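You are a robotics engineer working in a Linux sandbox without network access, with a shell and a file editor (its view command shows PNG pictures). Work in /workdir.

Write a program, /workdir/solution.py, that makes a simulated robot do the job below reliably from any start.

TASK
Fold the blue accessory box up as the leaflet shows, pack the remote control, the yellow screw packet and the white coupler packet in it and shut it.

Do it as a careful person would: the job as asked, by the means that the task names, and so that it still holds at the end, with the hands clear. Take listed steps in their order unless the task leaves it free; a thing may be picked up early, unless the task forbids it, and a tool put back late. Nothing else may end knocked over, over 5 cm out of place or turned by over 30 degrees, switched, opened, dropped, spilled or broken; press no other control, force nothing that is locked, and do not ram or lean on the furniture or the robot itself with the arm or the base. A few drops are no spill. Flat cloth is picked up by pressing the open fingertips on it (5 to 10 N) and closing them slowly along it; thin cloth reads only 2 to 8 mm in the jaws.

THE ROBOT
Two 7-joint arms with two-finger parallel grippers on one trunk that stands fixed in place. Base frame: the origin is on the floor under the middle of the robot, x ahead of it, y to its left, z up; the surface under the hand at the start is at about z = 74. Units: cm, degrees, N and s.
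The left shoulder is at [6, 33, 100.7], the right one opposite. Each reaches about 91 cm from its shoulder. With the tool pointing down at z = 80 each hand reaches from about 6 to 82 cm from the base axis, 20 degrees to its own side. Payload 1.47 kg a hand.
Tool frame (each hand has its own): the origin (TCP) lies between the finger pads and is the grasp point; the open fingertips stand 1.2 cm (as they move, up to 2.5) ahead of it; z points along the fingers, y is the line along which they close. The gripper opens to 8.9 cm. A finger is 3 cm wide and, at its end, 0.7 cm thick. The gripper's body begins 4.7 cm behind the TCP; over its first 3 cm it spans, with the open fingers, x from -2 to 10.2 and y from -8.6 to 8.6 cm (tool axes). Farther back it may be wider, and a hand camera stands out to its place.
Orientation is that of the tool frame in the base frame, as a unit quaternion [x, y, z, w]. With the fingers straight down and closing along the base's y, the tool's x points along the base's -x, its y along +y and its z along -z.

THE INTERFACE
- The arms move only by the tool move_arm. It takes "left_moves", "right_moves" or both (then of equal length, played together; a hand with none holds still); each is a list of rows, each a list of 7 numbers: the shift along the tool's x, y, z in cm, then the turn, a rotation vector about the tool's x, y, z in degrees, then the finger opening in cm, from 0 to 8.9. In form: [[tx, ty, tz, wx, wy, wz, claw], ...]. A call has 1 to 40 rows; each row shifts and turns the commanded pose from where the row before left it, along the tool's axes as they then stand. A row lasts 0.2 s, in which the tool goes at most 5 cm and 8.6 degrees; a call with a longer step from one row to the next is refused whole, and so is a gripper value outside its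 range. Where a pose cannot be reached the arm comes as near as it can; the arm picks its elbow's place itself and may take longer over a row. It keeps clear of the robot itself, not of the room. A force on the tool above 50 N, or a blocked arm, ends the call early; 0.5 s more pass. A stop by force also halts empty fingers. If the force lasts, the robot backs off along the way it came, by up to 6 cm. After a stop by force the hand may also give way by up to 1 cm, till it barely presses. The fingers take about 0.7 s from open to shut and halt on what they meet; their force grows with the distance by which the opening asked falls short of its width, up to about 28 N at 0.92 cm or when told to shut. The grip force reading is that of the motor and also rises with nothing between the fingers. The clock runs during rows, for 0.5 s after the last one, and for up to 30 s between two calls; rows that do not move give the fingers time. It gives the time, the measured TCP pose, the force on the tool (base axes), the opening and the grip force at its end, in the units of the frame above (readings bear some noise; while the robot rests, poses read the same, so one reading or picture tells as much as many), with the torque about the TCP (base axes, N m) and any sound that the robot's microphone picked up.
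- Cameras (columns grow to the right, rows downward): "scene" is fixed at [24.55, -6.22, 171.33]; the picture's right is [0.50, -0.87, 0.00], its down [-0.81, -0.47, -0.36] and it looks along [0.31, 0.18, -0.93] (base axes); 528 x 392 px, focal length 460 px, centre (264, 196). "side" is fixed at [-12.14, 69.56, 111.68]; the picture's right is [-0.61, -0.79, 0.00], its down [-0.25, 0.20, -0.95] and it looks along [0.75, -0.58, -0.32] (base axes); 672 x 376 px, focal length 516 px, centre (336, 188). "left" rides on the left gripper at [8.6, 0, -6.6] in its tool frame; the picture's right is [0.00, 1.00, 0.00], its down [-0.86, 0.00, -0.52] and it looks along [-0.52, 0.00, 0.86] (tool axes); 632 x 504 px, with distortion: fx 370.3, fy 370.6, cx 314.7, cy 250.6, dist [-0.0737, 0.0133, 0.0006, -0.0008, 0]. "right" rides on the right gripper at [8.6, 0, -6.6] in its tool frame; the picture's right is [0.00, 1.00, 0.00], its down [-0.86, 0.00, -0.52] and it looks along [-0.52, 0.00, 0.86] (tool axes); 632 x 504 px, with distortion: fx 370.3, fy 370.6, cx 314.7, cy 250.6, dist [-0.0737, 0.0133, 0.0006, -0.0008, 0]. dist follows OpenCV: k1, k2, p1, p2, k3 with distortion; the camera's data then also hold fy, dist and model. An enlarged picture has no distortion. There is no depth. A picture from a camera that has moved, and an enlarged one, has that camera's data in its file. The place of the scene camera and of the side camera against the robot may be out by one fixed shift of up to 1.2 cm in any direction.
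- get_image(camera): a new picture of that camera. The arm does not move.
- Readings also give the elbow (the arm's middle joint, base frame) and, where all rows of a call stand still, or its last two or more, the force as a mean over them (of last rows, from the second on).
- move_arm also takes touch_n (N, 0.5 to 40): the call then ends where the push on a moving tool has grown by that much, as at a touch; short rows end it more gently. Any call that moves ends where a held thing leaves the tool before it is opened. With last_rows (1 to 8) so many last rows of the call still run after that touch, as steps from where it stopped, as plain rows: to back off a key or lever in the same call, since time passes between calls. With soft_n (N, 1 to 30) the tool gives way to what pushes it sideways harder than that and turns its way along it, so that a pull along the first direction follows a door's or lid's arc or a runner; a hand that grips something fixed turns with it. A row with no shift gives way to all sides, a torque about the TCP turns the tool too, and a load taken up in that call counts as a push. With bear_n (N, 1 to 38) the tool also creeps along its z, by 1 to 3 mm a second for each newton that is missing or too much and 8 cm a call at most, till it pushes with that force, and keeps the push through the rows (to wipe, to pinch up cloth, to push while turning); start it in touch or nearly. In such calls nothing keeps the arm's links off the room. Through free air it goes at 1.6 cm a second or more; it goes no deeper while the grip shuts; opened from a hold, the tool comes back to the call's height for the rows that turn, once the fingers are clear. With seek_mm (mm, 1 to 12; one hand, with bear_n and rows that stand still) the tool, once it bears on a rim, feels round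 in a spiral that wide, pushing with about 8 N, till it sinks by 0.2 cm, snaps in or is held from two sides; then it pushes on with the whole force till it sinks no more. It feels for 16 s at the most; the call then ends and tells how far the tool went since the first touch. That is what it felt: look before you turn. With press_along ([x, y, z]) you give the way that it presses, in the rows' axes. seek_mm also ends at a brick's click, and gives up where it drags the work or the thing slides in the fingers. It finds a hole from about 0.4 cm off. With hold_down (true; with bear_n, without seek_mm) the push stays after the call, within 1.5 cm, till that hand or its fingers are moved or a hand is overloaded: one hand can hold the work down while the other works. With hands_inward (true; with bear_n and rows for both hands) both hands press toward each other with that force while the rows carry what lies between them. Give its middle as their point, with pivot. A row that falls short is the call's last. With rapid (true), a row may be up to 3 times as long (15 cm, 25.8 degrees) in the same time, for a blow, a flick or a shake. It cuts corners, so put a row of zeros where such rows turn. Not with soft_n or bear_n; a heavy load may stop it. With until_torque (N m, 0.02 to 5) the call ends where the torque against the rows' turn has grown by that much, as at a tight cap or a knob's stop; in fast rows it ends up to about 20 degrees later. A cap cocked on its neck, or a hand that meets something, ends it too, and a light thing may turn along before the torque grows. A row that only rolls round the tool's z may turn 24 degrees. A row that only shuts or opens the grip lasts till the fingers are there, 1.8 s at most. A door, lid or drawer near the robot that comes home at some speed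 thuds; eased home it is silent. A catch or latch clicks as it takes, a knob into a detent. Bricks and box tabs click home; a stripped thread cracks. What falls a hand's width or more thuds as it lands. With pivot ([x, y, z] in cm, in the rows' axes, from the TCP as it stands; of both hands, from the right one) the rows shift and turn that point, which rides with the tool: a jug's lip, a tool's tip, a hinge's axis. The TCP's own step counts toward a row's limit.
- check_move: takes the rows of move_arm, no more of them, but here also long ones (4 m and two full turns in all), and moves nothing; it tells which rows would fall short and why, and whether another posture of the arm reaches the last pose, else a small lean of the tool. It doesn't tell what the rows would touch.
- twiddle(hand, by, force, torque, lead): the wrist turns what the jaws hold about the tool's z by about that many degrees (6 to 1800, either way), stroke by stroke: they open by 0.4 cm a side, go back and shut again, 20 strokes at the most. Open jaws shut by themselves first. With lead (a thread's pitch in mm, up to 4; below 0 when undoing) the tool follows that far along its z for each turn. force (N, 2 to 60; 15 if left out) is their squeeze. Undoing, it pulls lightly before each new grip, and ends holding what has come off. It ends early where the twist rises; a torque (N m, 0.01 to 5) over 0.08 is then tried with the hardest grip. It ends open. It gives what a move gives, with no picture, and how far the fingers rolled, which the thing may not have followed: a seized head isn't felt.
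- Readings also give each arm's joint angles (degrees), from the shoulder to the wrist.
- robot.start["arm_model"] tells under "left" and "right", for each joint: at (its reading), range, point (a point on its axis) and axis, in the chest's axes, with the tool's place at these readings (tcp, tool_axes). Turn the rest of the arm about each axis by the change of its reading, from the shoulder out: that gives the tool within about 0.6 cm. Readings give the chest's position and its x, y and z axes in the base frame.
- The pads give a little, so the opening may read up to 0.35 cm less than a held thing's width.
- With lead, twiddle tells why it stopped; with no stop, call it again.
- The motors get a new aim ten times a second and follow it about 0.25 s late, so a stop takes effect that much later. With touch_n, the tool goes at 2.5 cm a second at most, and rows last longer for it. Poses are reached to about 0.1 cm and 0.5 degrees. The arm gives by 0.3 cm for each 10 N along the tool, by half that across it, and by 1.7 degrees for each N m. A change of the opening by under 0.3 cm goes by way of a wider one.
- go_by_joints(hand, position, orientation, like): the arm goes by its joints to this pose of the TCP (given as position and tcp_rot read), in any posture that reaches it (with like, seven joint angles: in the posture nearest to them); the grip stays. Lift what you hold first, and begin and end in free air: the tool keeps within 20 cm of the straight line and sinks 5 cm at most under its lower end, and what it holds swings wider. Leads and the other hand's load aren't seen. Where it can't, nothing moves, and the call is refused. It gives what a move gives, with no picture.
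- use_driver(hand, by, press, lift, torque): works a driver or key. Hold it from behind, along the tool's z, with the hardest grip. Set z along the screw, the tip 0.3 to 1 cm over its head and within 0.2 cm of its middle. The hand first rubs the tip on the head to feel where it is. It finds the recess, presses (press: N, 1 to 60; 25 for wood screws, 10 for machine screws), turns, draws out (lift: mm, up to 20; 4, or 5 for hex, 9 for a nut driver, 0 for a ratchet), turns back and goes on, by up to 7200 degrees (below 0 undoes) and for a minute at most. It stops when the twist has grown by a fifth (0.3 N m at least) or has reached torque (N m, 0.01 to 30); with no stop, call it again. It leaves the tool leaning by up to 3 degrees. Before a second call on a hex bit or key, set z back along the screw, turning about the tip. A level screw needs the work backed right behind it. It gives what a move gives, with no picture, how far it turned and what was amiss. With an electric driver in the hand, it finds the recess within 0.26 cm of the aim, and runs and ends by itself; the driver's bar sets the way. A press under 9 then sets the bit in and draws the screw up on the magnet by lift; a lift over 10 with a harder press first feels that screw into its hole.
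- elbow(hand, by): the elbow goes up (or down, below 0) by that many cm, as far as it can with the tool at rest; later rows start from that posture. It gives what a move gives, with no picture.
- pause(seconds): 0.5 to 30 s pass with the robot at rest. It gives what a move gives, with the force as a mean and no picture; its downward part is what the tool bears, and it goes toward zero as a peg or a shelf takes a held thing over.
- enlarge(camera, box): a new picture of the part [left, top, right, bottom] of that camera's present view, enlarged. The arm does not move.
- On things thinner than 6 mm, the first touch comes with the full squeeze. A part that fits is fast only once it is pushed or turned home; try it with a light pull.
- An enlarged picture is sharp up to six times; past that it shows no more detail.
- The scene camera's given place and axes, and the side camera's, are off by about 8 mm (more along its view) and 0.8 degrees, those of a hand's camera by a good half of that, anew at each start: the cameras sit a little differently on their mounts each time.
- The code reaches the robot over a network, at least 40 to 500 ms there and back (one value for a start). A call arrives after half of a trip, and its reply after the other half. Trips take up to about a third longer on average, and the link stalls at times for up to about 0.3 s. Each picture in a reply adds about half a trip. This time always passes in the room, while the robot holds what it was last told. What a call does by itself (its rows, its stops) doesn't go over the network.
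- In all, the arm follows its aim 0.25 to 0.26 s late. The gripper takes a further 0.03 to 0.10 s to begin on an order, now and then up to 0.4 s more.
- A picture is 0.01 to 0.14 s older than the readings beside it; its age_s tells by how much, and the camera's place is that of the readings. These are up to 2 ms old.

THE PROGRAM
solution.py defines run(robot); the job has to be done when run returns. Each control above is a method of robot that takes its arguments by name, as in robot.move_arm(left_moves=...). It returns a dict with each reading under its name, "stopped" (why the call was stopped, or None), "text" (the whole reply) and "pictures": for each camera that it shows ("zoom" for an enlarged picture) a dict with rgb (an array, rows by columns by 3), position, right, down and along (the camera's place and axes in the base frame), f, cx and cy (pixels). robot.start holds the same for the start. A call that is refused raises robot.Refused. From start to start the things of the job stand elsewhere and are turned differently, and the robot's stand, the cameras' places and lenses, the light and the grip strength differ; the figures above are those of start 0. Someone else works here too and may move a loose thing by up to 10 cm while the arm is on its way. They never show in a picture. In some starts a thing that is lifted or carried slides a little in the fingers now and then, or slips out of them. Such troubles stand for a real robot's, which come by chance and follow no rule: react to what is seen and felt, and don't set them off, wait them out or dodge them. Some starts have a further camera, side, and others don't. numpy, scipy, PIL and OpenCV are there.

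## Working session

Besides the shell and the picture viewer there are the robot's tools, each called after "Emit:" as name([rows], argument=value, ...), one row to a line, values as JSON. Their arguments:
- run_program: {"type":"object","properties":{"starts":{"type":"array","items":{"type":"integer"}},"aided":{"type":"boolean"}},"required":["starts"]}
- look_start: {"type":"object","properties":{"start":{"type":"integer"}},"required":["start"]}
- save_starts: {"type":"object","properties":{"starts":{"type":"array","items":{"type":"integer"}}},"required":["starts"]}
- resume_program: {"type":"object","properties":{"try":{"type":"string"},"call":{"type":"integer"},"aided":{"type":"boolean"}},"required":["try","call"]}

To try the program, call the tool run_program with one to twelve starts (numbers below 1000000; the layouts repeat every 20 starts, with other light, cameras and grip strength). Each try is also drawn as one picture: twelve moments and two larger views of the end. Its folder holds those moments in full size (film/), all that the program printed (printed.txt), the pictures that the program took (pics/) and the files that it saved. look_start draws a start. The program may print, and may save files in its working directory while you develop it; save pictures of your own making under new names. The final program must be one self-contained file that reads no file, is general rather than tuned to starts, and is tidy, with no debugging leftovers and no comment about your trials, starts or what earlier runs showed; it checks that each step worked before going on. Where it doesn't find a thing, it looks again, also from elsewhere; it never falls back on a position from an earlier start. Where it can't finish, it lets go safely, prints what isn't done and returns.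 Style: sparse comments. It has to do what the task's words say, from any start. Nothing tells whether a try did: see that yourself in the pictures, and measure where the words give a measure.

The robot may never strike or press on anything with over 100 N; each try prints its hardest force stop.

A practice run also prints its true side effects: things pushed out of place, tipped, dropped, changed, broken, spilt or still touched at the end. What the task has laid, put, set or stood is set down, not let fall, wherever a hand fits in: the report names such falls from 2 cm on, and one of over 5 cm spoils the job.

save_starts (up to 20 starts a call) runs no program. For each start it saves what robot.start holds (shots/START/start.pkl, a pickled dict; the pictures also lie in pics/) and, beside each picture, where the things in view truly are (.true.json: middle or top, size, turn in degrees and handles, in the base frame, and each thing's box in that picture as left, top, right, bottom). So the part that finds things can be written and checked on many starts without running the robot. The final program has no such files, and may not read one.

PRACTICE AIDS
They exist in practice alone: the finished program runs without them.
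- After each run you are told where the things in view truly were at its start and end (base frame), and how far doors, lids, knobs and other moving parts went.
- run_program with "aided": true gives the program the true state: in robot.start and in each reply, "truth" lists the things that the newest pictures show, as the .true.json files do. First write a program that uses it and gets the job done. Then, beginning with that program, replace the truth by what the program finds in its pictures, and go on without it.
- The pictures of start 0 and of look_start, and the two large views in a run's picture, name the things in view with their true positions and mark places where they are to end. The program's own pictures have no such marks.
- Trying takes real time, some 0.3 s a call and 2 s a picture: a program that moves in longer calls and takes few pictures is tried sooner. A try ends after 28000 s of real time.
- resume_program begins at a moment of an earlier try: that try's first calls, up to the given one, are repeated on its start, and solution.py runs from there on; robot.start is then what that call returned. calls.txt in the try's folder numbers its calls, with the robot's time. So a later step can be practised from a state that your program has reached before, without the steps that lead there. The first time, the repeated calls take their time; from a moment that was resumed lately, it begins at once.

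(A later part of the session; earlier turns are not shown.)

```bash
cd /workdir && cat p1.py
```

```text
def blank():
    """Each panel's parent and outline; the outline's closing edge is the crease to the parent."""
    def across(*half):
        return [*half, *[(u, -v) for u, v in half[::-1]]]

    def along(s, *half):
        return [*[(u, s * v) for u, v in half], *[(-u, s * v) for u, v in half[::-1]]]

    ear = [(6.52, 9.5), (6.58, 15.13), (11.65, 15.13), (13, 12.7), (13.24, 9.5)]
    wing = [(13.7, 8.7), (13.8, 9.3), (14.35, 10.97), (15.6, 12.6), (17.1, 13.9), (18.85, 15.03), (22.48, 15.03), (24.75, 8.7)]
    panels = {'floor': (None, across((-6.15, 9.83), (6.15, 9.83))),
              'front': ('floor', across((-6.15, 9.5), (-13.4, 9.5))),
              'back': ('floor', across((6.15, 9.5), (13.45, 9.5))),
              'lid': ('back', across((13.45, 8.7), (25.4, 8.7))),
              'flap': ('lid', across((25.4, 8.27), (30, 8.22), (31.4, 7.65), (32.03, 6.4)))}
    for s, side in HAND.items():
        panels[side + ' front ear'] = 'front', [(-u, s * v) for u, v in ear]
        panels[side + ' back ear'] = 'back', [(u, s * v) for u, v in ear]
        panels[side + ' wing'] = 'lid', [(u, s * v) for u, v in wing]
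        panels[side + ' outer'] = 'floor', along(s, (6.25, 9.83), (6.25, 17.14))
        panels[side + ' rim'] = side + ' outer', along(s, (5.85, 17.14), (5.85, 17.8))
        panels[side + ' inner'] = side + ' rim', along(s, (5.85, 17.8), (5.57, 24.81))
    return panels


class Card:
    """The blank as a tree of convex slabs. Its state is x, y, yaw and a fold angle for each panel."""

    def __init__(self):
        panels = blank()
        self.names = list(panels)
        self.parents = [self.names.index(parent or 'floor') for parent, _ in panels.values()]
        self.outlines = [np.pad(outline, ((0, 0), (0, 1))) for _, outline in panels.values()]
        self.planes, self.painted = np.zeros((len(panels), 10, 4)), np.ones((len(panels), 10), bool)
        self.planes[:] = 0, 0, 1, CARD / 2
        self.planes[:, 9, 2] = -1
        self.hinges, marks = [], []
        for i, outline in enumerate(self.outlines):
            for k, (a, b) in enumerate(zip(outline, np.roll(outline, -1, 0))):
                out = unit(np.cross(b - a, Z))
                out *= np.sign(out @ (a - outline.mean(0)))
                self.planes[i, k] = *out, out @ a
                beyond = ((a + b) / 2 + 0.05 * out)[:2]
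                self.painted[i, k] = any(cv2.pointPolygonTest(np.float32(o[:, :2]), beyond, False) > 0 for o in self.outlines)
                n = max(1, round(np.linalg.norm(b - a) / 0.8))
                marks += [[i, *(a + (b - a) * (j + 0.5) / n + face * Z), *unit(b - a)] for j in range(n) for face in (CARD / 2, -CARD / 2)]
            self.hinges.append(np.cross(Z, out))
        marks = np.array(marks)
        self.owner, self.marks, self.tangents = marks[:, 0].astype(int), marks[:, 1:4], marks[:, 4:]

    def frames(self, state):
        R, t = [rot(Z, state[2])], [np.array([*state[:2], TABLE + CARD / 2])]
        folds = Rot.from_rotvec(self.hinges * state[3:, None], degrees=True).as_matrix()
        for parent, outline, fold in list(zip(self.parents, self.outlines, folds))[1:]:
            R.append(R[parent] @ fold)
            t.append(t[parent] + (R[parent] - R[-1]) @ outline[0])
        return np.array(R), np.array(t)

    def points(self, state, which=slice(None)):
        R, t = self.frames(state)
        return np.einsum('nij,nj->ni', R[self.owner[which]], self.marks[which]) + t[self.owner[which]]

    def cast(self, R, t, eye, rays):
        """The depth at which each ray first meets the card, and whether the card is blue there."""
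        normals = np.einsum('pij,pkj->pki', R, self.planes[..., :3])
        room = self.planes[..., 3] + np.einsum('pki,pi->pk', normals, t - eye)
        slope = (np.float32(rays) @ np.float32(normals.reshape(-1, 3).T)).reshape(len(rays), *room.shape) + np.float32(1e-9)
        depth = np.float32(room) / slope
        enter, leave = np.where(slope < 0, depth, 0), np.where(slope > 0, depth, np.inf).min(2)
        hits = np.where(enter.max(2) < leave, enter.max(2), np.inf)
        n, panel = np.arange(len(rays)), hits.argmin(1)
        return hits[n, panel], self.painted[panel, enter[n, panel].argmax(1)] & np.isfinite(hits[n, panel])

    def match(self, state, view, offset, reach, which=None):
        """Pairs the marks that should lie on a border of the blue with the nearest such border in the picture."""
        R, t = self.frames(state)
        eye, axes = view.frame(offset)
        points = self.points(state)
        px, depth = view.project(points, offset)
        wanted = (depth > 5) & (px > 3).all(1) & (px < view.size - 4).all(1)
        i = np.flatnonzero(wanted if which is None else wanted & which)
        step = view.project(points[i] + 0.1 * np.einsum('nij,nj->ni', R[self.owner[i]], self.tangents[i]), offset)[0] - px[i]
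        normal = step[:, ::-1] * [1, -1] / (np.linalg.norm(step, axis=1, keepdims=True) + 1e-9)
        (d0, blue0), (d1, blue1) = [self.cast(R, t, eye, view.rays(px[i] + k * normal, axes)) for k in (-0.3, 0.3)]
        keep = (blue0 != blue1) & (np.minimum(d0, d1) > depth[i] - 0.5)
        i, normal = i[keep], (normal * np.where(blue0, 1, -1)[:, None])[keep]
        scale = depth[i] / view.f
        offsets = np.maximum(reach / scale, 2)[:, None] * np.linspace(-1, 1, 41)
        blue = view.sample(view.blue, px[i, None] + offsets[..., None] * normal[:, None])
        a, b = blue[:, :-1], blue[:, 1:]
        with np.errstate(all='ignore'):
            crossing = np.where((a > 0) & (b <= 0), offsets[:, :-1] + np.diff(offsets) * a / (a - b), np.inf)
        shift = crossing[np.arange(len(i)), np.abs(crossing).argmin(1)]
        found = np.isfinite(shift)
        i, normal, scale, shift = i[found], normal[found], scale[found], shift[found]
        tint = view.sample(view.tint, px[i, None] + (shift[:, None] + np.arange(-3, 4))[..., None] * normal[:, None])
        fall = np.nan_to_num(np.diff(tint)).clip(None, -1e-3) ** 2
        shift += fall @ np.arange(-2.5, 3) / fall.sum(1)
        return i, normal * scale[:, None], px[i] + shift[:, None] * normal, np.r_[shift * scale, np.full((~found).sum(), np.inf)]


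class View:
    def __init__(self, camera, picture):
        self.camera, self.f, self.centre = camera, picture['f'], np.array([picture['cx'], picture['cy']]) - 0.5
        self.position = np.array(picture['position'], float)
        self.axes = np.column_stack([picture['right'], picture['down'], picture['along']])
        rgb = np.float32(picture['rgb'])
        if 'dist' in picture:
            K = [np.array([[self.f, 0, self.centre[0]], [0, fy, self.centre[1]], [0, 0, 1]]) for fy in (picture['fy'], self.f)]
            rgb = cv2.undistort(rgb, K[0], np.array(picture['dist'], float), None, K[1])
        self.rgb, self.size = cv2.GaussianBlur(rgb, (0, 0), 0.6), np.array(rgb.shape[1::-1])
        r, g, b = np.moveaxis(self.rgb, 2, 0)
        self.blue = np.minimum(b - r, 2.5 * (b - g)) / (r + g + b + 40) - 0.08
        self.tint = b - r

    def frame(self, offset):
        return self.position + self.axes @ offset[:3], self.axes @ Rot.from_rotvec(offset[3:], degrees=True).as_matrix()

    def project(self, points, offset):
        eye, axes = self.frame(offset)
        p = (points - eye) @ axes
        return self.centre + self.f * p[..., :2] / np.maximum(p[..., 2:], 1e-3), p[..., 2]

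    def rays(self, px, axes):
        return np.pad((px - self.centre) / self.f, ((0, 0), (0, 1)), constant_values=1) @ axes.T

    def sample(self, image, px):
        if not px.size:
            return np.zeros(px.shape[:2] + image.shape[2:])
        return cv2.remap(image, np.float32(px), None, cv2.INTER_LINEAR, borderValue=(np.nan,) * 3)


CAMERAS = ['scene', 'left', 'right']
MOUNT_SPREAD = [[1, 1, 1.5, 0.8, 0.8, 0.8]] + 2 * [[0.4, 0.4, 0.4, 0.45, 0.45, 0.45]]


class Tracker:
    """Keeps the card's state and the cameras' mounting errors, fitted to pictures."""

    def __init__(self):
        self.card = Card()
        self.state, self.offsets = np.zeros(3 + len(self.card.names)), np.zeros((3, 6))

    def index(self, panel):
        return 3 + self.card.names.index(panel)

    def __getitem__(self, panel):
        return self.state[self.index(panel)]

    def __setitem__(self, panel, angle):
        self.state[self.index(panel)] = angle

    def set(self, angles):
        for panel, angle in angles.items():
            self[panel] = angle

    def offset(self, view):
        return self.offsets[CAMERAS.index(view.camera)]

    def share(self, views, state):
        """The part of the expected borders that the pictures show."""
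        misses = np.concatenate([self.card.match(state, v, self.offset(v), 0.3)[3] for v in views])
        return np.mean(np.abs(np.r_[misses, 1]) < 0.2)

    def search(self, view):
        """Slides and turns the card's silhouette over a plan view of the blue."""
        grid = np.stack([*np.meshgrid(np.arange(0, 110, 0.5), np.arange(-50, 70, 0.5)), np.full((240, 220), TABLE)], -1)
        blue = np.float32(view.sample(view.blue, view.project(grid, self.offset(view))[0]) > 0)
        eye, best = view.frame(self.offset(view))[0], (-np.inf,)
        for yaw in range(-60, 61, 3):
            shape = np.zeros((141, 141), np.float32)
            for outline, R, t in zip(self.card.outlines, *self.card.frames(np.r_[self.state[:2], yaw, self.state[3:]])):
                p = outline @ R.T + t - eye
                p = (eye + p * (TABLE - eye[2]) / p[:, 2:])[:, :2] - self.state[:2]
                cv2.fillPoly(shape, [np.int32(np.round(2 * p + 70))], 1)
            score = cv2.filter2D(blue, -1, 2 * shape - cv2.dilate(shape, np.ones((7, 7))), borderType=cv2.BORDER_CONSTANT) / shape.sum()
            best = max(best, (score.max(), *grid.reshape(-1, 3)[score.argmax(), :2], yaw))
        if best[0] > 0.3:
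            self.state[:3] = best[1:]
        return best[0] > 0.3

    def sweep(self, views, panel, angles):
        """Takes the angle of a panel that the pictures support best."""
        riders = [self.card.names.index(panel)]
        for i, parent in enumerate(self.card.parents):
            riders += [i] * (parent in riders)

        expected = self[panel]

        def support(angle):
            self[panel] = angle
            misses = [self.card.match(self.state, v, self.offset(v), 0.4, np.isin(self.card.owner, riders))[3] for v in views]
            return (np.clip(1 - (np.concatenate(misses) / 0.3) ** 2, 0, 1) - 0.35).sum() - 0.1 * min(abs(angle - expected), 30)
        self[panel] = max(angles, key=support)

    def fit(self, views, spread, reach=1.0, calibrate=False):
        """Robust Gauss-Newton fit; spread tells how far each part of the state may be off."""
        n = len(self.state)
        spread = np.r_[spread, np.ravel(MOUNT_SPREAD) * calibrate]
        prior = np.r_[self.state, np.zeros(self.offsets.size)]
        free = np.flatnonzero(spread)
        for reach in np.r_[np.geomspace(reach, 0.25, 6), 0.25]:
            pairs = [(v, *self.card.match(self.state, v, self.offset(v), reach)[:3]) for v in views]

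            def misses(x):
                points, offsets = self.card.points(x[:n]), x[n:].reshape(3, 6)
                return np.concatenate([((v.project(points[i], offsets[CAMERAS.index(v.camera)])[0] - px) * normal).sum(1)
                                       for v, i, normal, px in pairs])
            x = np.r_[self.state, self.offsets.ravel()]
            r = misses(x)
            J = np.column_stack([(misses(x + 1e-3 * np.eye(len(x))[k]) - r) / 1e-3 for k in free])
            change = np.zeros(len(free))
            for k in (1, 0.5, 0.3):
                w = 1 / ((r + J @ change) ** 2 + (k * reach) ** 2) / 4
                H = J.T @ (J * w[:, None]) + np.diag(spread[free] ** -2.0)
                change = np.linalg.solve(H, (prior - x)[free] / spread[free] ** 2 - J.T @ (w * r))
            x[free] += change
            self.state, self.offsets = x[:n], x[n:].reshape(3, 6)
        self.shares = [self.share([v], self.state) for v in views]
        return min(self.shares) if calibrate else max(self.shares)

    def candidates(self, view, name, near, radius, z):
        """Places and directions where a plan view roughly looks like one of the goods."""
        length, width, height = GOODS[name]
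        steps = np.arange(-radius - 7, radius + 7, 1 / 3)
        plan = steps + 1j * steps[:, None]
        grid = np.stack([plan.real + near[0], plan.imag + near[1], np.full(plan.shape, z + height)], -1)
        rgb = np.log(np.nan_to_num(view.sample(view.rgb, view.project(grid, self.offset(view))[0]), nan=100) + 10)
        grey, red = detail(rgb[..., 1], 0.6, 4.5), detail(rgb[..., 0] - rgb[..., 1], 0.6, 3).clip(0, 0.3)
        patch, scores = (np.arange(-21, 22) + 1j * np.arange(-21, 22)[:, None]) / 3, []
        for az in range(0, 360, 8):
            p = patch * np.exp(-1j * np.radians(az))
            out = np.maximum(abs(p.real) - length / 2, abs(p.imag) - width / 2)
            weight = out < (-0.3 if 'remote' in name else 0.7)
            weight, key = weight / weight.sum(), abs(p - RED_KEY) < 0.4
            pattern = detail(np.where(out < 0, print_of(name, p), -0.8 * ('packet' in name)), 0.6, 4.5)
            spread = (cv2.filter2D(grey ** 2, -1, weight) + 3e-4) * (pattern ** 2 * weight).sum()
            scores.append(cv2.filter2D(grey, -1, pattern * weight) / np.sqrt(spread))
            if 'remote' in name:
                scores[-1] += cv2.filter2D(red, -1, key / key.sum())
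        score = (np.max(scores, 0) - cv2.blur(off_colour(name, rgb), (7, 7)) / 2) * (abs(plan) < radius)
        for _ in range(6):
            best = np.unravel_index(score.argmax(), score.shape)
            if score[best] > 0.3:
                yield *grid[best][:2], z, 8 * np.argmax(scores, 0)[best]
            score[abs(plan - plan[best]) < 1] = 0

    def settle(self, view, name, x, y, z, az, floors, shift, turn):
        """Moves the print and outline of one of the goods to where they match best."""
        length, width, height = GOODS[name]
        k = np.linspace(-1, 1, 7)
        tries = np.stack(np.meshgrid(x + shift * k, y + shift * k, floors, az + turn * k[::2]), -1).reshape(-1, 4)

        def sampled(p):
            p = p * np.exp(1j * np.radians(tries[:, 3:]))
            p = np.stack([p.real + tries[:, :1], p.imag + tries[:, 1:2], 0 * p.real + tries[:, 2:3] + height], -1)
            return np.log(view.sample(view.rgb, view.project(p, self.offset(view))[0]) + 10)

        border = np.array([[[t * length + 0.5j * s * width, 1j * s], [0.5 * s * length + 1j * t * width, s]]
                           for t in np.linspace(-0.42, 0.42, 10) for s in (1, -1)]).reshape(-1, 2)
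        blur = max(0.1, shift / 5)
        score = np.nan_to_num(np.linalg.norm(sampled(border @ [1, blur]) - sampled(border @ [1, -blur]), axis=2)).clip(0, 0.5).mean(1)
        face = length * np.linspace(-0.48, 0.48, 42) + 1j * width * np.linspace(-0.48, 0.48, 21)[:, None]
        rgb = sampled(face.ravel()).reshape(-1, *face.shape, 3)
        shown = np.isfinite(rgb[..., 1])
        rgb[~shown] = np.nanmean(np.r_[rgb.ravel(), 4])
        score -= off_colour(name, np.median(rgb, (1, 2)))
        cells = np.array([0, 21 / width, 42 / length])
        for size in (0.1, 0.2):
            a, b = [detail(c, size * cells, 5 * size * cells) * shown for c in (rgb[..., 1], print_of(name, face)[None])]
            score += (a * b).sum((1, 2)) / np.sqrt((a ** 2 + 3e-4).sum((1, 2)) * (b ** 2 + 3e-4).sum((1, 2)) / shown.mean((1, 2)).clip(0.1))
        return score.max(), *tries[score.argmax()]

    def find(self, view, name, near, radius, floors):
        """Middle of the underside and direction of one of the goods, lying level on one of the floors."""
        fits = [self.settle(view, name, *place, floors, 0.6, 6) for place in self.candidates(view, name, near, radius, floors[0])]
        if fits:
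            score, *place = self.settle(view, name, *max(fits)[1:], floors, 0.2, 1.5)
            self.quality = score
            if score > 1.6:
                return np.array(place)
        return None


def detail(image, fine, coarse):
    return gaussian_filter(image, fine) - gaussian_filter(image, coarse)


def off_colour(name, log_rgb):
    yellow = np.clip((log_rgb[..., 1] - log_rgb[..., 2] - 0.3) / 0.4, 0, 1)
    return abs(yellow - ('yellow' in name))


def print_of(name, p):
    """The brightness of the top of one of the goods at places given as complex numbers."""
    length, width, _ = GOODS[name]
    a, b = abs(p.real), p.imag
    if 'remote' in name:
        keys = (np.hypot((p.real + 0.25) % 1.1 - 0.55, (b + 0.55) % 1.1 - 0.55) < 0.28) & (abs(p.real + 2.45) < 2.2) & (abs(b) < 1.6)
        return (keys | (abs(abs(p - 1.5) - 0.85) < 0.35)) + 0.5 * ((abs(p.real - 4.1) < 0.25) & (abs(b - 0.6) < 0.9)) - 0.35 * ((a > 5.15) | (abs(b) > 1.7))
    band = abs(b - width / 2 + 0.78)
    words = (a < 1.7) & (abs(b + 0.88) < 0.27) | (a < 1.25) & (abs(b + 0.03) < 0.27)
    return 0.8 * ((a < 1.4) & (band < 0.3)) - ((a < length / 2 - 0.2) & (band < 0.6)) - 0.4 * words
```

```bash
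cd /workdir && sed -n 1,420p p3.py
```

```text
class Job(Arms):
    def __init__(self, robot):
        super().__init__(robot)
        self.seen, self.goods, self.locked = Tracker(), {}, []
        self.scene = View('scene', robot.start['pictures']['scene'])

    def note(self, *a): pass

    def view(self, camera):
        return View(camera, self.robot.get_image(camera=camera)['pictures'][camera])

    def close_up(self, points):
        px = self.scene.project(points, self.seen.offset(self.scene))[0]
        box = np.clip([px.min(0) - 14, px.max(0) + 14], [[0, 0], [40, 40]], [self.scene.size - 40, self.scene.size])
        return View('scene', self.robot.enlarge(camera='scene', box=[int(x) for x in box.ravel()])['pictures']['zoom'])

    def adopt(self):
        self.origin, self.axes = np.array([*self.seen.state[:2], TABLE]), rot(Z, self.seen.state[2])

    def look(self, *hands, check=(), guesses=({},), views=()):
        """Fits the box to new pictures. The panels to check may stand at any angle; of the guesses, the best is taken."""
        seen, before = self.seen, self.seen.state.copy()
        views = [*views, self.close_up(seen.card.points(before)), *[self.view(HAND[s]) for s in hands]]
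        spread = np.r_[1.5, 1.5, 3, np.where(before[3:], 8, 2)]
        spread[[seen.index(panel) for panel in self.locked]] = 0
        fits = []
        for afresh in (False, True):
            for guess in guesses:
                seen.state = before.copy()
                seen.set(guess)
                if not afresh or seen.search(views[-1]):
                    fits.append((seen.fit(views, spread, 2 if afresh or guess else 1.5), seen.state))
            if afresh or max(share for share, _ in fits) > 0.45:
                break
            views.append(self.view('scene'))
        seen.state = max((state for _, state in fits), key=lambda state: seen.share(views, state))
        for panel in check:
            seen.sweep(views, panel, range(0, 125, 3))
        if check:
            seen.fit(views, spread, 0.6)
        self.adopt()
        self.note('look', views, [*check, *guesses[0]])
        return np.linalg.norm(seen.state[:2] - before[:2])

    def survey(self):
        """Finds the flat blank and calibrates the cameras on it."""
        for s in (1, -1, 1):
            with suppress(self.robot.Refused):
                self.home(s)
        spread = np.r_[3, 3, 5, np.zeros(len(self.seen.card.names))]
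        for attempt in range(3):
            self.seen.state[:2] = 42, 16
            scene = self.view('scene')
            if not self.seen.search(scene):
                self.free({s: moved(self.at(s), du=-5, dv=6 * s) for s in HAND})
                continue
            self.seen.fit([scene], spread, 2.5)
            self.adopt()
            views = [self.close_up(self.seen.card.points(self.seen.state))]
            for s, target in ((1, (6, 7, 0)), (-1, (-2, -11, 0))):
                for az in (450, 270):
                    self.free({s: peek(np.array(target), mirror(az, s), (0, 0), 32)}, step=4.5)
                    views.append(self.view(HAND[s]))
                self.park(s)
            share = self.seen.fit(views, spread, 3, calibrate=True)
            self.adopt()
            self.note('survey', views, ())
            if share > 0.6:
                return
        raise GiveUp('the flat box was not found')

    def spot_goods(self, names):
        view = self.close_up(np.array([[x, y, TABLE] for x in (35, 88) for y in (-34, 22)]))
        for name in names:
            self.goods.pop(name, None)
            place = self.seen.find(view, name, (62, -6), 36, [TABLE + 1])
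            if place is not None:
                self.goods[name] = place
        self.note('goods', [view], names)

    def pry(self, s, edge, inward, radius, az, lean, force, top):
        """Bends a flat panel up by the friction of the shut fingers on its edge, and lets it spring back."""
        def corner(a, deep, z=0.0):
            p = np.array([*edge, z]) + radius * inward + (radius - deep) * (sin(a) * Z - cos(a) * inward)
            return pose(p + 1.1 * sin(np.hypot(*lean)) * Z, az, lean, 0, inward, FINGER)

        start = corner(0, -0.7, 0.45)
        self.free({s: [moved(start, z=max(8, self.at(s)[2])), moved(start, z=3), start]})
        self.bear(s, 4, -Z, rows=8)
        z, deep = self.at(s)[2] + 0.03 - corner(0, 0)[2], 0.1
        for _ in range(4):
            deep += 0.3
            self.go({s: corner(0, deep, z)}, step=0.3, rest=2)
            push = -self.force(s) @ inward - 0.4 * self.force(s)[2]
            if push > 2.5:
                break
        deep += (force - push) / STIFF
        path, a = [corner(0, deep, z + 0.1)], 0
        while a < top:
            a += np.degrees(np.interp(radius * sin(a), [0, 1, 2], [0.25, 0.4, 0.6]) / radius)
            path.append(corner(a, deep, z + 0.1))
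        self.go({s: path})
        self.note('pried', s)
        self.free({s: [corner(0.8 * top, deep), corner(0.6 * top, -0.3), corner(0.4 * top, -1.5)]}, step=1)

    def front_wall(self):
        v, side = -7, -15
        hinge = np.array([-HALF_U, v, 0.15])

        def under(a, out=0.0):
            q = pose(hinge + rot(Y, a) @ [-FRONT_H - out, 0, -0.15], 90, (-10, side), 0, X, RIB)
            return drawn_back(q, np.interp(a, [20, 60], [-1.5, -2]))

        def push(a, r=5.5):
            return pose(hinge + rot(Y, a) @ [-r, 0, -0.15], 90, (-12, side), 0, X, FINGER)

        for force in (12, 13, 15, 17):
            self.free({-1: pose([-15, v, 12], 90, (0, side)), 1: pose([3.5, v + 4, 14], 360, gap=8)}, step=4.5)
            self.look()
            self.hold_down(1, 4.0, v + 4, 360, 8, brace=(-6, 0))
            if self.look(-1) < 1:
                if self.seen['front'] < 14:
                    self.pry(-1, (-HALF_U - FRONT_H, v), X, FRONT_H, 90, (0, side), force, 50)
                    self.seen['front'] = 21
                    self.look(-1, check=['front'])
                if self.seen['front'] > 14:
                    a = min(self.seen['front'], 45)
                    path = [under(a, 1), under(a)] + [under(b, -0.3) for b in np.linspace(a, 62, 4)[1:]]
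                    self.go({-1: path}, step=0.7)
                    self.go({-1: [push(a) for a in (80, 92, 105, 118)]}, step=1, rest=2)
                    self.note('front over', -1)
                    self.free({-1: [push(a) for a in (105, 90, 70, 55)] + [moved(push(55), du=-1, dv=-4, z=14)]})
                    self.seen['front'] = 65
            self.lift_off(1)
            self.look(-1, check=['front'])
            if self.seen['front'] > 50:
                return
            self.lift_off(-1)
        raise GiveUp('the front wall did not come up')

    def pinches(self, s):
        return 0.08 < self.opening(s) < 0.6

    def pinch_front(self, s):
        """Takes hold of the front wall and stands it upright, unless the hand has it already."""
        for _ in range(5):
            if self.pinches(s):
                return
            if self.seen['lid'] > 25:
                break
            if self.at(s)[2] < 9:
                self.let_go(s)
                self.park(s)
                self.look(check=['front'])
            q = pose([-HALF_U, s * 3, 3.4], 180 + 270 * s)
            wide = moved(q, du=-np.interp(self.seen['front'], [65, 90], [1.8, 1]), gap=7.5)
            self.free({s: [moved(wide, z=max(12, self.at(s)[2])), moved(wide, z=11)]})
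            if self.look(s) < 1 and self.go({s: wide}, touch_n=12):
                self.go({s: [moved(q, du=-0.4, gap=2.5), q]}, step=0.5, rest=3)
                self.note('pinched', s)
                if self.pinches(s):
                    self.seen['front'] = 90
                    return self.land(s)
        raise GiveUp('the front wall could not be gripped')

    def land(self, s):
        """Stands the held box on the table, wherever it now sits in the fingers."""
        q = self.at(s)
        self.go({s: moved(q, z=self.at(s, True)[2] + 0.3)}, rest=2)
        self.go({s: moved(q, dz=-2)}, step=0.15, touch_n=13)
        self.go({s: moved(q, z=self.at(s, True)[2] - 0.1)}, rest=1)
        self.note('landed', s)

    def carry(self, s, x, y, yaw):
        q, shift = self.at(s), self.local([x, y, TABLE])
        goal = moved(turned(q, np.zeros(3), Z, yaw - self.seen.state[2]), *shift)
        self.go({s: [moved(q, dz=0.3), moved(goal, dz=0.3), goal]}, step=2, turn=4)
        self.seen.state[:3] = x, y, yaw
        self.adopt()
        self.land(s)

    def bring(self, x, y, yaw):
        for _ in range(3):
            self.pinch_front(1)
            self.carry(1, x, y, yaw)
            if self.pinches(1):
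                return
        raise GiveUp('the box could not be moved')

    def tilt_front(self, s, *angles, **options):
        grip = self.at(s)
        z = tool_axes(grip[3], grip[4:6])[:, 2]
        self.go({s: [turned(grip, np.array([-HALF_U, 0, 0.15]), Y, a - 90 - np.degrees(np.arctan2(-z[0], -z[2]))) for a in angles]}, **options)
        self.seen['front'] = angles[-1]

    def back_wall(self):
        """With the back wall held flat, the floor is swung up and over it by the front wall."""
        front, back = np.array([-HALF_U, 0, 0.15]), np.array([HALF_U, 0, 0.15])
        beside = pose([11, -18, 15], 0, (8, -15))

        def swung(a, tilt=None):
            q = turned(grip, front, Y, np.interp(a, [70, 135], [0, 22]) if tilt is None else tilt)
            return moved(q, *(back + rot(Y, a) @ (front - back) - front))

        for _ in range(3):
            self.pinch_front(1)
            grip, rest = self.at(1), self.seen['back']
            if rest > 10:
                self.go({1: [swung(a) for a in np.linspace(0, rest + 12, 7)]}, step=1.5)
            self.free({-1: beside}, step=4.5)
            self.hold_down(-1, 12.4, -5, 0, 0, beside[4:6], 20)
            self.go({1: [swung(a) for a in (*range(10, 91, 10), 97) if a > rest + 12 or rest <= 10]}, step=1.2)
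            # Friction on the table has to hold the crease in place once the other hand has left.
            for _ in range(4):
                self.bear(1, 16, -Z, moved(self.at(1), dv=np.clip(self.force(1)[1] / STIFF, -0.5, 0.5)), hold_down=True)
                self.note('back 97', 1)
                if self.force(1)[2] > 13 and abs(self.force(1)[1]) < 2.5:
                    break
            sag = self.at(1) - swung(97)
            q = self.at(-1)
            self.free({-1: [moved(q, z=4), moved(q, du=3, dv=-10, z=15), moved(beside, 2, -14, 3)]})
            self.note('back free', 1)
            self.bear(1, 13, -Z, swung(102) + sag, rows=0, step=0.6)
            self.bear(1, 9, -Z, [swung(a) + sag for a in (107, 112)], rows=0, step=0.6)
            self.note('back 112', 1)
            rise = max(0, sag[2])
            self.go({1: [moved(swung(a), dz=rise) for a in (120, 128, 136)]}, step=0.8, rest=20)
            self.note('back over', 1)
            # On the way back the floor hangs free and is swung ahead, so that it lands on its underside.
            for way in (((124, 15), (112, 6), (100, -6), (88, -16)), ((75, -20), (60, -16), (45, -8), (30, 0), (15, 0), (0, 0))):
                self.free({1: [moved(swung(a, tilt), dz=rise + 1.2 * sin(a)) for a, tilt in way]}, step=2)
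            self.land(1)
            self.seen['back'] = 60
            self.look(1, -1, check=['back'])
            if self.seen['back'] > 55:
                self.pinch_front(1)
                self.tilt_front(1, 105, 120, 135, turn=5, rest=15)
                self.tilt_front(1, 120, 105, 90)
                return
        raise GiveUp('the back wall did not come up')

    def workplace(self, start):
        """Where both hands reach round the box, with its right side clear of the goods' board."""
        y, x = max(14, start[1] - 7), 43
        for name, (gx, gy, _, az) in self.goods.items():
            if gy < y:
                x = min(x, gx - 8.2 * abs(cos(az)) - 3.3 * abs(sin(az)) - 7.3)
        return max(x, start[0] - 8, 40), y, 0

    def walls(self):
        start = self.seen.state[:3].copy()
        self.front_wall()
        self.park(-1)
        if self.origin[0] > 45:
            self.bring(*(self.origin - self.axes[:, 0] * min(6.5, self.origin[0] - 43))[:2], self.seen.state[2])
        self.back_wall()
        self.park(-1)
        self.bring(*self.workplace(start))
        self.inspect(-1, 'back')

    def ear(self, s, wall, stands):
        """Pushes an ear in past square. stands: the wall's angle at first, halfway and at the end."""
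        back = wall > 0

        def push(a, stand=None, off=0.0):
            stand = stand or np.interp(a, [0, 45, 90, 150], [stands[1] - 5 * back, stands[1], stands[1] - 5 * back, stands[2]])
            up, inward = np.array([wall * cos(stand), 0, sin(stand)]), np.array([-wall * sin(stand), 0, cos(stand)])
            az = mirror(375 if back else 360, s)
            lean = (np.interp(a, [0, 15, 45], [0, -8, -15]), s * 52) if back else (-12 * (a > 40), 25 * s)
            x, y, _ = tool_axes(az, lean).T
            out = s * Y * sin(a) - inward * cos(a)
            p = [wall * HALF_U, s * 9.5, 0.15] + (np.interp(a, [0, 70], [3.4, 2.2]) + back * np.interp(stand, [65, 82], [1.8, 0]) * (a == 0)) * up
            p += np.interp(a, [30, 70], [4.4, 4]) * (s * Y * cos(a) + inward * sin(a))
            return pose(p + out * (off + 0.15 + 1.5 * abs(x @ out) + FINGER * abs(y @ out)), az, lean)

        start = push(0, stands[0], 1.0)
        self.free({s: [drawn_back(start, 15), start]})
        self.go({s: [push(a) for a in (*range(0, 151, 15), 162)]}, step=1.2, rest=8)
        self.note('ear over', s)
        self.free({s: [push(a) for a in (130, 110, 90, 70)] + [drawn_back(push(70), 12)]}, step=2)
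        self.seen[HAND[s] + (' back ear' if back else ' front ear')] = 88

    def nudge_back(self):
        """Lifts the back wall by the lid; it stays as far up as its crease lets it."""
        def behind(a, v=-11.5):
            return pose([HALF_U, v, 0.15] + 12.5 * (X * cos(a) + Z * sin(a)) + 1.7 * (X * sin(a) - Z * cos(a)), 0, (8, -50))
        self.free({-1: [behind(60, -21), behind(48, -21), behind(48)]})
        self.go({-1: [behind(a) for a in (60, 70, 80, 88, 94)]}, step=1.5, rest=6)
        self.note('nudged', -1)
        self.free({-1: [behind(84), behind(72), behind(62), behind(62, -22)]}, step=1)
        self.note('nudge off', -1)
        self.seen['back'] = 72

    def inspect(self, s, *check, **options):
        self.free({s: peek(np.array([-1, 9 * s, 4]), mirror(450, s), (0, 12 * s), 24, 0)}, step=4.5)
        self.look(s, -s, check=check, **options)

    def ears(self, s):
        names = HAND[s] + ' front ear', HAND[s] + ' back ear'
        for _ in range(3):
            if s < 0:
                self.pinch_front(1)
            else:
                self.park(1)
            front, back = self.seen['front'], self.seen['back']
            if self.seen[names[0]] < 75:
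                self.ear(s, -1, (front, front, front))
            if self.seen[names[1]] < 75:
                if s < 0:
                    self.nudge_back()
                self.ear(s, 1, (back, back + 3, back) if s > 0 else (65, 88, 65))
            if s < 0:
                self.land(1)
                self.nudge_back()
            self.inspect(s, *names)
            if min(self.seen[name] for name in names) > 75:
                return
        raise GiveUp(f'the {HAND[s]} ears did not stay in')

    def pinch_ears(self):
        """Pinches the tips of both right ears and draws them down to the floor, which stands both walls up."""
        corner = (rot(Y, 90 - self.seen['back']) @ [-5.63, 0, 0.43])[2] + 0.15
        grip = pose([0.5, -9.55, corner], 180)
        self.park(-1)
        self.free({-1: [moved(grip, z=14, gap=3.5), moved(grip, gap=3.5)]}, step=4.5)
        self.go({-1: grip}, rest=6)
        self.note('ears pinched', -1)
        for force, rock in ((26, 0), (33, 0), (37, 4), (38, 6), (38, 6)):
            q = self.at(-1)
            if q[2] > 0.6:
                # Under load the arm gives way inwards, which would twist the ears in the fingers.
                q = moved(q, dv=np.clip(grip[1] - q[1] - 0.025 * (force - self.force(-1)[2]), -0.7, 0.3))
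                path = [turned(q, q[:3] + 0.8 * Z, Y, a) for a in (0, rock, -rock, 0)]
                self.bear(-1, force, [-0.15, 0, -1], path, rows=5, step=0.15, turn=2)
                self.note('drag')
        self.reach_height(-1, max(self.at(-1)[2], 0.3) + 0.45)
        self.go({-1: moved(self.at(-1), dv=np.clip(grip[1] - self.at(-1)[1], -1, 1))}, step=0.3)
        self.tilt_front(1, 87.5)
        self.note('eased')
        self.let_go(1, 4)
        self.seen.set({'front': 87, 'back': 87})
        self.inspect(1, 'front', 'back')

    def upright(self):
        return all(82 < self.seen[wall] < 92 for wall in ('front', 'back'))

    def stand_walls(self):
        for _ in range(4):
            self.ears(-1)
            self.pinch_ears()
            if self.upright():
                self.ears(1)
                if self.upright():
                    return self.at(-1)
            self.let_go(-1, 3.5)
            self.park(-1)
            self.park(1)
            self.look(check=['front', 'back'])
        raise GiveUp('the front and back walls could not be stood upright')

    def side(self, s, grip):
        """Raises the side wall, rolls its inner half over the ears and squeezes the tabs home."""
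        roll, pivot = 15, np.array([0, -s * 10, 0])
        crease = np.array([0, s * HALF_V, 0.15])

        def finger(w, z, lean, gap=0.0, out=0.0, u=-2.3, forward=12):
            q = pose([u, s * (HALF_V + w), z + 1.5 * sin(forward)], mirror(360, s), (-forward, 0), gap, -s * Y, gap / 2 + out)
            return turned(q, np.array([0, s * (HALF_V + w), z]), -s * X, lean)

        def hook(r, a, lean, out=0.0):
            tip = pivot + rot(s * X, r) @ (crease - pivot) + (15.2 + out) * (s * Y * cos(a) + Z * sin(a))
            return finger(s * tip[1] - HALF_V - 3.2 * sin(lean), tip[2] - 3.2 * cos(lean), lean, 0, RIB, forward=12 * (1 - r / roll))

        def holder(r):
            return turned(grip, pivot, s * X, r)

        def squeeze(gap, z=1.05):
            return finger(0.15 - gap, z, 0, gap)

        self.free({-s: [holder(roll / 2), holder(roll)], s: moved(hook(roll, 6, 50, 5), z=20)})
        self.free({s: [hook(roll, 6, 50, 4), hook(roll, 6, 50)]})
        self.note('rolled')
        plan = [(roll, 24, 50), (11, 33, 48), (7, 43, 44), (3, 53, 38), (0, 62, 32)]
        self.go({-s: [holder(r) for r, _, _ in plan], s: [hook(*p) for p in plan]}, step=1.5)
        self.note('side 60')
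        self.go({s: [finger(2.5, 12, 30, 0, FINGER), finger(0, 12.6, 30, 2, FINGER), finger(-2.6, 11.7, 30, 5, FINGER),
                     finger(-4, 9.8, 26, 7, FINGER / 2), finger(-4.2, 8, 20, 7)]}, step=0.6)
        self.go({s: [finger(-4.3, 6.8, 14, 5.6), finger(-4.2, 5.2, 6, 4.6)]}, step=0.3)
        self.note('roll 120', s)
        self.clicks = 0
        self.go({s: [squeeze(3.6, 3.6), squeeze(3.5, 2), squeeze(3.3)]}, step=0.25, rest=2)
        for _ in range(3):
            self.go({s: [squeeze(2), squeeze(0.85)]}, step=0.25, rest=3)
            self.note('squeezed', s)
            if not self.clicks:
                self.go({s: moved(squeeze(0.85), dz=-0.9)}, step=0.15, rest=3, touch_n=30)
                self.note('pressed', s)
            self.free({s: moved(self.at(s), z=1.8, gap=0)})
            grip = self.at(s)
            if not self.clicks:
                self.go({s: moved(grip, gap=3)}, rest=4)
                self.note('relaxed', s)
            if self.clicks:
                self.go({s: grip}, rest=3)
                for panel, angle in {'outer': 90, 'rim': 83, 'inner': 97, 'front ear': 90, 'back ear': 90}.items():
                    self.locked.append(f'{HAND[s]} {panel}')
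                    self.seen[self.locked[-1]] = angle
                return grip
        raise GiveUp(f'the {HAND[s]} wall did not lock')

    def build(self):
        self.spot_goods(GOODS)
        self.walls()
        grip = self.stand_walls()
        self.park(1)
        grip = self.side(1, grip)
        self.let_go(-1, 3)
        self.park(-1)
        self.side(-1, grip)
        self.let_go(-1, 3)
```

```bash
cd /workdir && sed -n 421,900p p3.py
```

```text
        self.park(-1)
        x, y = self.origin[:2]
        self.carry(1, x, min(27, max([y] + [g[1] + 23 for g in self.goods.values() if g[0] < x + 26])), 0)
        self.let_go(1, 3)
        self.park(1)
        self.look(check=['back'])

    def grip_for(self, name):
        centre, width = self.local(self.goods[name][:3]), GOODS[name][1]
        az = (self.goods[name][3] - self.seen.state[2] + 50) % 180 - 50
        away = (centre - self.local([6, -33, 0]))[:2]
        along, across = np.array([cos(az), sin(az)]), np.array([-sin(az), cos(az)])
        bank = np.clip(2.2 * (np.linalg.norm(away - 12 * along) - 67), 0, 15) * np.sign(away @ across)
        hold = (0.7 if 'remote' in name else 0.35) + 1.5 * sin(25)
        return pose(centre + (hold + width / 2 * sin(abs(bank))) * Z, az, -25 * along - bank * across, width + 2), hold

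    def round_wing(self, q):
        return [pose([-3, -26, 14], 0, (-25, 0), q[6]), moved(q, dv=min(0, -26 - q[1]), z=14), moved(q, z=14)]

    def search_for(self, name):
        self.park(-1)
        self.spot_goods([name])
        for spot in ((60, 2), (60, -20), (42, -8), (74, -10)):
            if name not in self.goods:
                self.free({-1: peek(self.local([*spot, TABLE]), 0, (-20, 0), 34)}, step=4.5)
                place = self.seen.find(self.view('right'), name, spot, 18, [TABLE + 1, TABLE])
                self.goods.update({} if place is None else {name: place})
        if name not in self.goods:
            raise GiveUp(f'the {name} was not found')

    def pick(self, name):
        width, near = GOODS[name][1], False
        for _ in range(8):
            if name not in self.goods:
                self.search_for(name)
            hover = moved(self.grip_for(name)[0], z=10, gap=8.9)
            self.free({-1: [moved(self.at(-1), z=14)] + self.round_wing(hover) * (not near) + [hover]}, step=4.5)
            view, before = self.view('right'), self.goods.pop(name)
            place = self.seen.find(view, name, before, 13, [TABLE + 1, TABLE])
            self.note('found', [view], (name, place))
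            near = place is not None
            if near:
                self.goods[name] = place
            if near and np.linalg.norm((place - before)[:2]) < 2.5:
                grip, hold = self.grip_for(name)
                self.free({-1: moved(grip, dz=2.5)})
                early = 0 if self.go({-1: grip}, step=0.5, touch_n=12) else self.at(-1)[2] + 0.15 - grip[2]
                if early < 0.9:
                    grip = moved(grip, dz=early)
                    self.go({-1: moved(grip, gap=width - 1)}, rest=3)
                    self.note('gripped', -1)
                    if self.holds(width):
                        return hold + early, 180 * round((place[3] - self.seen.state[2] - grip[3]) / 180)
                    self.free({-1: grip})
        raise GiveUp(f'the {name} could not be picked up')

    def slid(self, view, name, hold, flip):
        """How far along the box's depth the held thing's middle lies from the fingertips."""
        tip, az = self.at(-1)[:3] - hold * Z, self.seen.state[2] + flip
        starts = [self.origin + self.axes @ (tip + du * X) for du in np.arange(-3, 3.1, 1.2)]
        floors = starts[0][2] + np.array([-0.3, 0.1])
        place = np.array(max(self.seen.settle(view, name, *p, az, floors, 0.6, 3) for p in starts)[1:])
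        self.note('held', [view], (name, place, starts[0]))
        return self.local(place[:3])[0] - tip[0]

    def lower(self, name, s):
        """Takes one of the goods down to the box's floor, along its depth and close to the back wall."""
        width = GOODS[name][1]
        hold, flip = self.pick(name)
        spot = pose([0.35 if s else 0.6, 2.4 * s, CARD + hold], 0, (-25, 0), width - 1)
        self.go({-1: self.round_wing(self.at(-1))[::-1] + [moved(spot, du=-1, z=13)]}, holding=True)
        for attempt in range(4):
            if not (self.holds(width) and self.go({-1: moved(spot, du=-0.5, z=10.5)}, holding=True)):
                return False
            view = self.view('right')
            self.look(views=[view])
            goal = moved(spot, du=np.clip(-self.slid(view, name, hold, flip), -3, 1.5) + 0.3 * attempt)
            self.go({-1: moved(goal, z=10)}, holding=True)
            self.go({-1: [moved(goal, dz=0.5), moved(goal, du=0.3 * (s == 0), dz=0.3), moved(goal, du=0.3 * (s == 0), dz=-0.4)]},
                    step=0.4, touch_n=6, holding=True)
            self.note('down', -1)
            if self.at(-1)[2] < spot[2] + 2.2:
                return self.holds(width)
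        raise GiveUp(f'the {name} does not go into the box')

    def release(self, name, s):
        """Packets are pushed aside to make room in the middle."""
        width, q = GOODS[name][1], self.at(-1)
        loose = moved(q, dz=0.1, gap=width + 0.6)
        self.free({-1: [loose, moved(loose, dz=2.7)]}, step=1)
        if s:
            start = pose([0.35, q[1] - s * (width / 2 + FINGER + 0.6), 1.4], 0, (-25, 0))
            end = pose([0.35, s * (7.7 - width - FINGER), 1.4], 0, (-25, 0))
            self.free({-1: [moved(start, z=4), start, end, moved(end, dv=-0.5 * s)]}, step=1.5)

    def holds(self, width):
        return abs(self.opening(-1) - width) < 0.6

    def packed(self, name):
        q = moved(self.at(-1), z=14)
        self.free({-1: [q] + self.round_wing(q)[::-1] * int(q[0] > 4) + [pose([-3, -2, 13], 0, (-25, 0), 8.9)]})
        view = self.view('right')
        place = self.seen.find(view, name, self.origin, 9, [TABLE + CARD, TABLE + CARD + 1.6])
        self.note('stowed', [view], (name, place))
        return place is not None and (abs(self.local(place[:3])[:2]) < [4, 7.5]).all()

    def pack(self):
        self.spot_goods(GOODS)
        for name, s in zip(GOODS, (1, -1, 0)):
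            for _ in range(4):
                if self.lower(name, s):
                    self.release(name, s)
                if self.packed(name):
                    break
                del self.goods[name]
            else:
                raise GiveUp(f'the {name} did not get into the box')
        self.park(-1)

    def lid_hinge(self, stand):
        return np.array([HALF_U + BACK_H * cos(stand), 0, 0.15 + BACK_H * sin(stand)])

    def flap(self, s, stand):
        up = X * cos(stand) + Z * sin(stand)
        crease = self.lid_hinge(stand) + LID * up
        grip = turned(pose(crease + [0, s * 4.5, 4.2], 180 + 270 * s, (0, s * 63)), crease, Y, 90 - stand)
        rest = max(0, self.seen['flap'])
        start = turned(grip, crease, -Y, rest)
        self.free({s: [drawn_back(start, 14, 6), moved(start, gap=6)]})
        self.go({s: start}, rest=3)
        self.note('flap held', s)
        self.go({s: [turned(grip, crease, -Y, a) for a in range(10, 111, 10) if a > rest]}, rest=2)
        self.go({s: [turned(grip, crease, -Y, a) for a in range(100, 59, -10)]})
        self.free({s: [moved(self.at(s), gap=3), drawn_back(self.at(s), 14, 3)]})
        self.seen['flap'] = 57

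    def wing(self, s, stand):
        """Pushes a wing round and squeezes it towards the lid, so far that it springs back to square."""
        crease = self.lid_hinge(stand) + 7 * (X * cos(stand) + Z * sin(stand)) + s * 8.7 * Y
        az, lean = 180 + 90 * s, (0, s * 65)
        x = tool_axes(az, lean)[:, 0]

        def push(a, room=None, off=0.0):
            out = X * cos(a) + s * Y * sin(a)
            p = crease + 4.3 * (s * Y * cos(a) - X * sin(a)) + (0.15 + off) * out
            p += (FINGER * max(0, cos(a)) * X + 1.5 * abs(x[1]) * s * Y)
            gap = 0 if room is None else crease[0] + 0.15 + room - p[0]
            return pose(p + gap / 2 * X, az, lean, gap)

        first = np.clip(self.seen[HAND[s] + ' wing'] - 15, 0, 60)
        self.free({s: [drawn_back(push(first, off=2), 10), push(first, off=2)]})
        self.go({s: [push(a) for a in np.linspace(first, 90, 7)]}, step=1.2)
        self.go({s: [push(90, 1.2), push(105, 1.2), push(120, 1), push(135, 0.5), push(150, 0), push(165, 0)]}, step=0.7, rest=5)
        self.note('wing over', s)
        self.free({s: [push(135, 0.5), push(110, 1.2), push(90, 1.2), drawn_back(push(90, 1.2), 10)]}, step=2)
        self.seen[HAND[s] + ' wing'] = 88

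    def shut(self, s, stand, bend):
        """One finger takes the lid down, the other curls the flap in behind the front wall."""
        hinge = self.lid_hinge(stand) + s * 2 * Y

        def ray(a):
            return Z * cos(a) - X * sin(a)

        def claw(tilt, bend, d, room=0.0):
            lean, corner = 0.35 * max(tilt, 0), hinge + LID * ray(tilt)
            front = corner + d * ray(tilt + bend) + 0.15 * ray(tilt + bend - 90)
            back = corner + 0.15 * ray(tilt - 90)
            back = back + ray(tilt) * ((front - back) @ ray(lean)) / cos(tilt - lean) + room * X
            return pose((front + back) / 2, 180 + 90 * s, (-lean, 0), np.linalg.norm(back - front))

        def press(tilt, gap):
            return pose(hinge + 6.9 * ray(tilt) + 0.15 * ray(tilt - 90), 180 + 90 * s, (-24, 0), gap, X, gap / 2)

        stop = pose([HALF_U + 1.75, -7 * s, 5.6], mirror(360, -s), (8, -40 * s))
        self.free({-s: [moved(stop, du=2, dv=-16 * s, z=20), moved(stop, du=2, dv=-10 * s, z=10), moved(stop, du=2), stop]})
        self.note('backed', -s)
        tilt = min(self.seen['lid'] + 1.6 * (self.seen['back'] - stand) - 0.8, 46)
        start = claw(tilt, 100, 4.3, 1.5)
        self.free({s: [moved(start, dv=12 * s, dz=11), moved(start, dz=11), moved(start, dz=6)]})
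        caught = self.go({s: [start, claw(tilt, 112, 4.8, 1), claw(tilt, 112, 5.3)]}, step=1, rest=1) and self.last[HAND[s] + '_finger_force'] < 6
        self.note('caught', s)
        if caught:
            for tilts in ((5, 13, 20, 26, 32, 38, 44), (50, 55), (59, 62), (66, 72)):
                path = [claw(a, np.interp(a, [20, 45, 62, 72], [112, bend, bend, 110]), np.interp(a, [58, 70], [5.3, 3.8])) for a in tilts if a > tilt]
                self.go({s: path or self.at(s)}, step=0.8)
                self.note('lid', s)
            for a in (72, 78, 84, 90):
                self.go({s: press(a, 7.5)}, step=0.6, rest=1)
                self.note('lid down', s)
        loose = moved(self.at(s), du=-0.3 * caught, dz=2, gap=7.5)
        self.free({s: [loose, moved(loose, du=-0.5, z=max(20, loose[2] + 7))], -s: [moved(stop, du=1.5), moved(stop, du=2, dv=-10 * s, z=14)]})

    def press_lid(self, s):
        """Presses the tucked lid level with the rims and feels whether it stays there."""
        spot = pose([-3.8, 0, 7.45], mirror(360, s))
        self.free({s: [moved(self.at(s), z=16), moved(spot, z=16), moved(spot, z=11)]})
        for _ in range(4):
            self.go({s: moved(spot, dz=0.4)}, step=0.2, rest=2, touch_n=3)
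            self.note('lid felt', s)
            if self.at(s, True)[2] < 8 and self.force(s)[2] < 2:
                break
            self.go({s: spot}, step=0.2, rest=2, touch_n=22)
            self.reach_height(s, spot[2], 25)
            self.note('lid pressed', s)
            self.free({s: moved(spot, z=10)})
        else:
            raise GiveUp('the lid does not stay down')
        self.park(s)

    def crease_lid(self):
        """Folds the flap and the wings, while the other hand steadies the box by its front wall."""
        for _ in range(3):
            for s in (-1, 1):
                flap, wing = s < 0 and self.seen['flap'] < 48, self.seen[HAND[s] + ' wing'] < 84
                if flap or wing:
                    self.pinch_front(-s)
                    if self.origin[1] > 16.5 and s < 0:
                        self.bring(self.origin[0], 15, -2)
                    if flap:
                        self.flap(s, self.seen['back'] - 1)
                    if wing:
                        self.wing(s, self.seen['back'] - 1)
                    self.park(s)
                    self.let_go(-s)
                    self.park(-s)
                    self.inspect(s, 'flap', HAND[s] + ' wing')
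                    self.park(s)
            if self.seen['flap'] > 48 and min(self.seen['left wing'], self.seen['right wing']) > 84:
                return
        raise GiveUp('the flap and the wings did not stay folded')

    def close(self):
        self.look()
        for _ in range(3):
            self.crease_lid()
            self.shut(-1, 90, 120)
            self.park(-1)
            self.park(1)
            self.inspect(-1, guesses=[{'lid': 88, 'flap': 92}] + [{'lid': a, 'flap': 64} for a in (0, 15, 30, 45, 60)])
            if self.seen['lid'] > 72:
                return self.press_lid(-1)
            self.park(-1)
        raise GiveUp('the lid did not shut')

    def withdraw(self):
        """Puts down what the hands hold and takes them clear."""
        for s in HAND:
            with suppress(self.robot.Refused):
                self.sync(s)
                q = self.at(s)
                if self.opening(s) > max(self.gap[s] + 0.5, 3):
                    if q[2] > 9:
                        self.go({s: [moved(q, z=14), pose([-3, -26, 14], 0, (-25, 0), q[6])]}, holding=True)
                    self.go({s: moved(self.at(s), z=0.5)}, step=0.5, touch_n=6, holding=True)
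                q = moved(self.at(s), gap=max(self.opening(s) + 1, 3) if self.opening(s) > 0.08 else 0)
                q[6] = min(q[6], 8.9)
                self.free({s: [q, drawn_back(q, 12)]}, step=1.5)
                self.park(s)


def run(robot):
    job = Job(robot)
    steps = [('finding the box', job.survey), ('folding the box', job.build), ('packing the goods', job.pack), ('shutting the lid', job.close)]
    for i, (_, step) in enumerate(steps):
        try:
            step()
        except (GiveUp, robot.Refused) as trouble:
            job.withdraw()
            print(f'Stopped: {trouble}. Not done: {", ".join(name for name, _ in steps[i:])}.')
            return
    print('The box is folded, packed and shut.')
```

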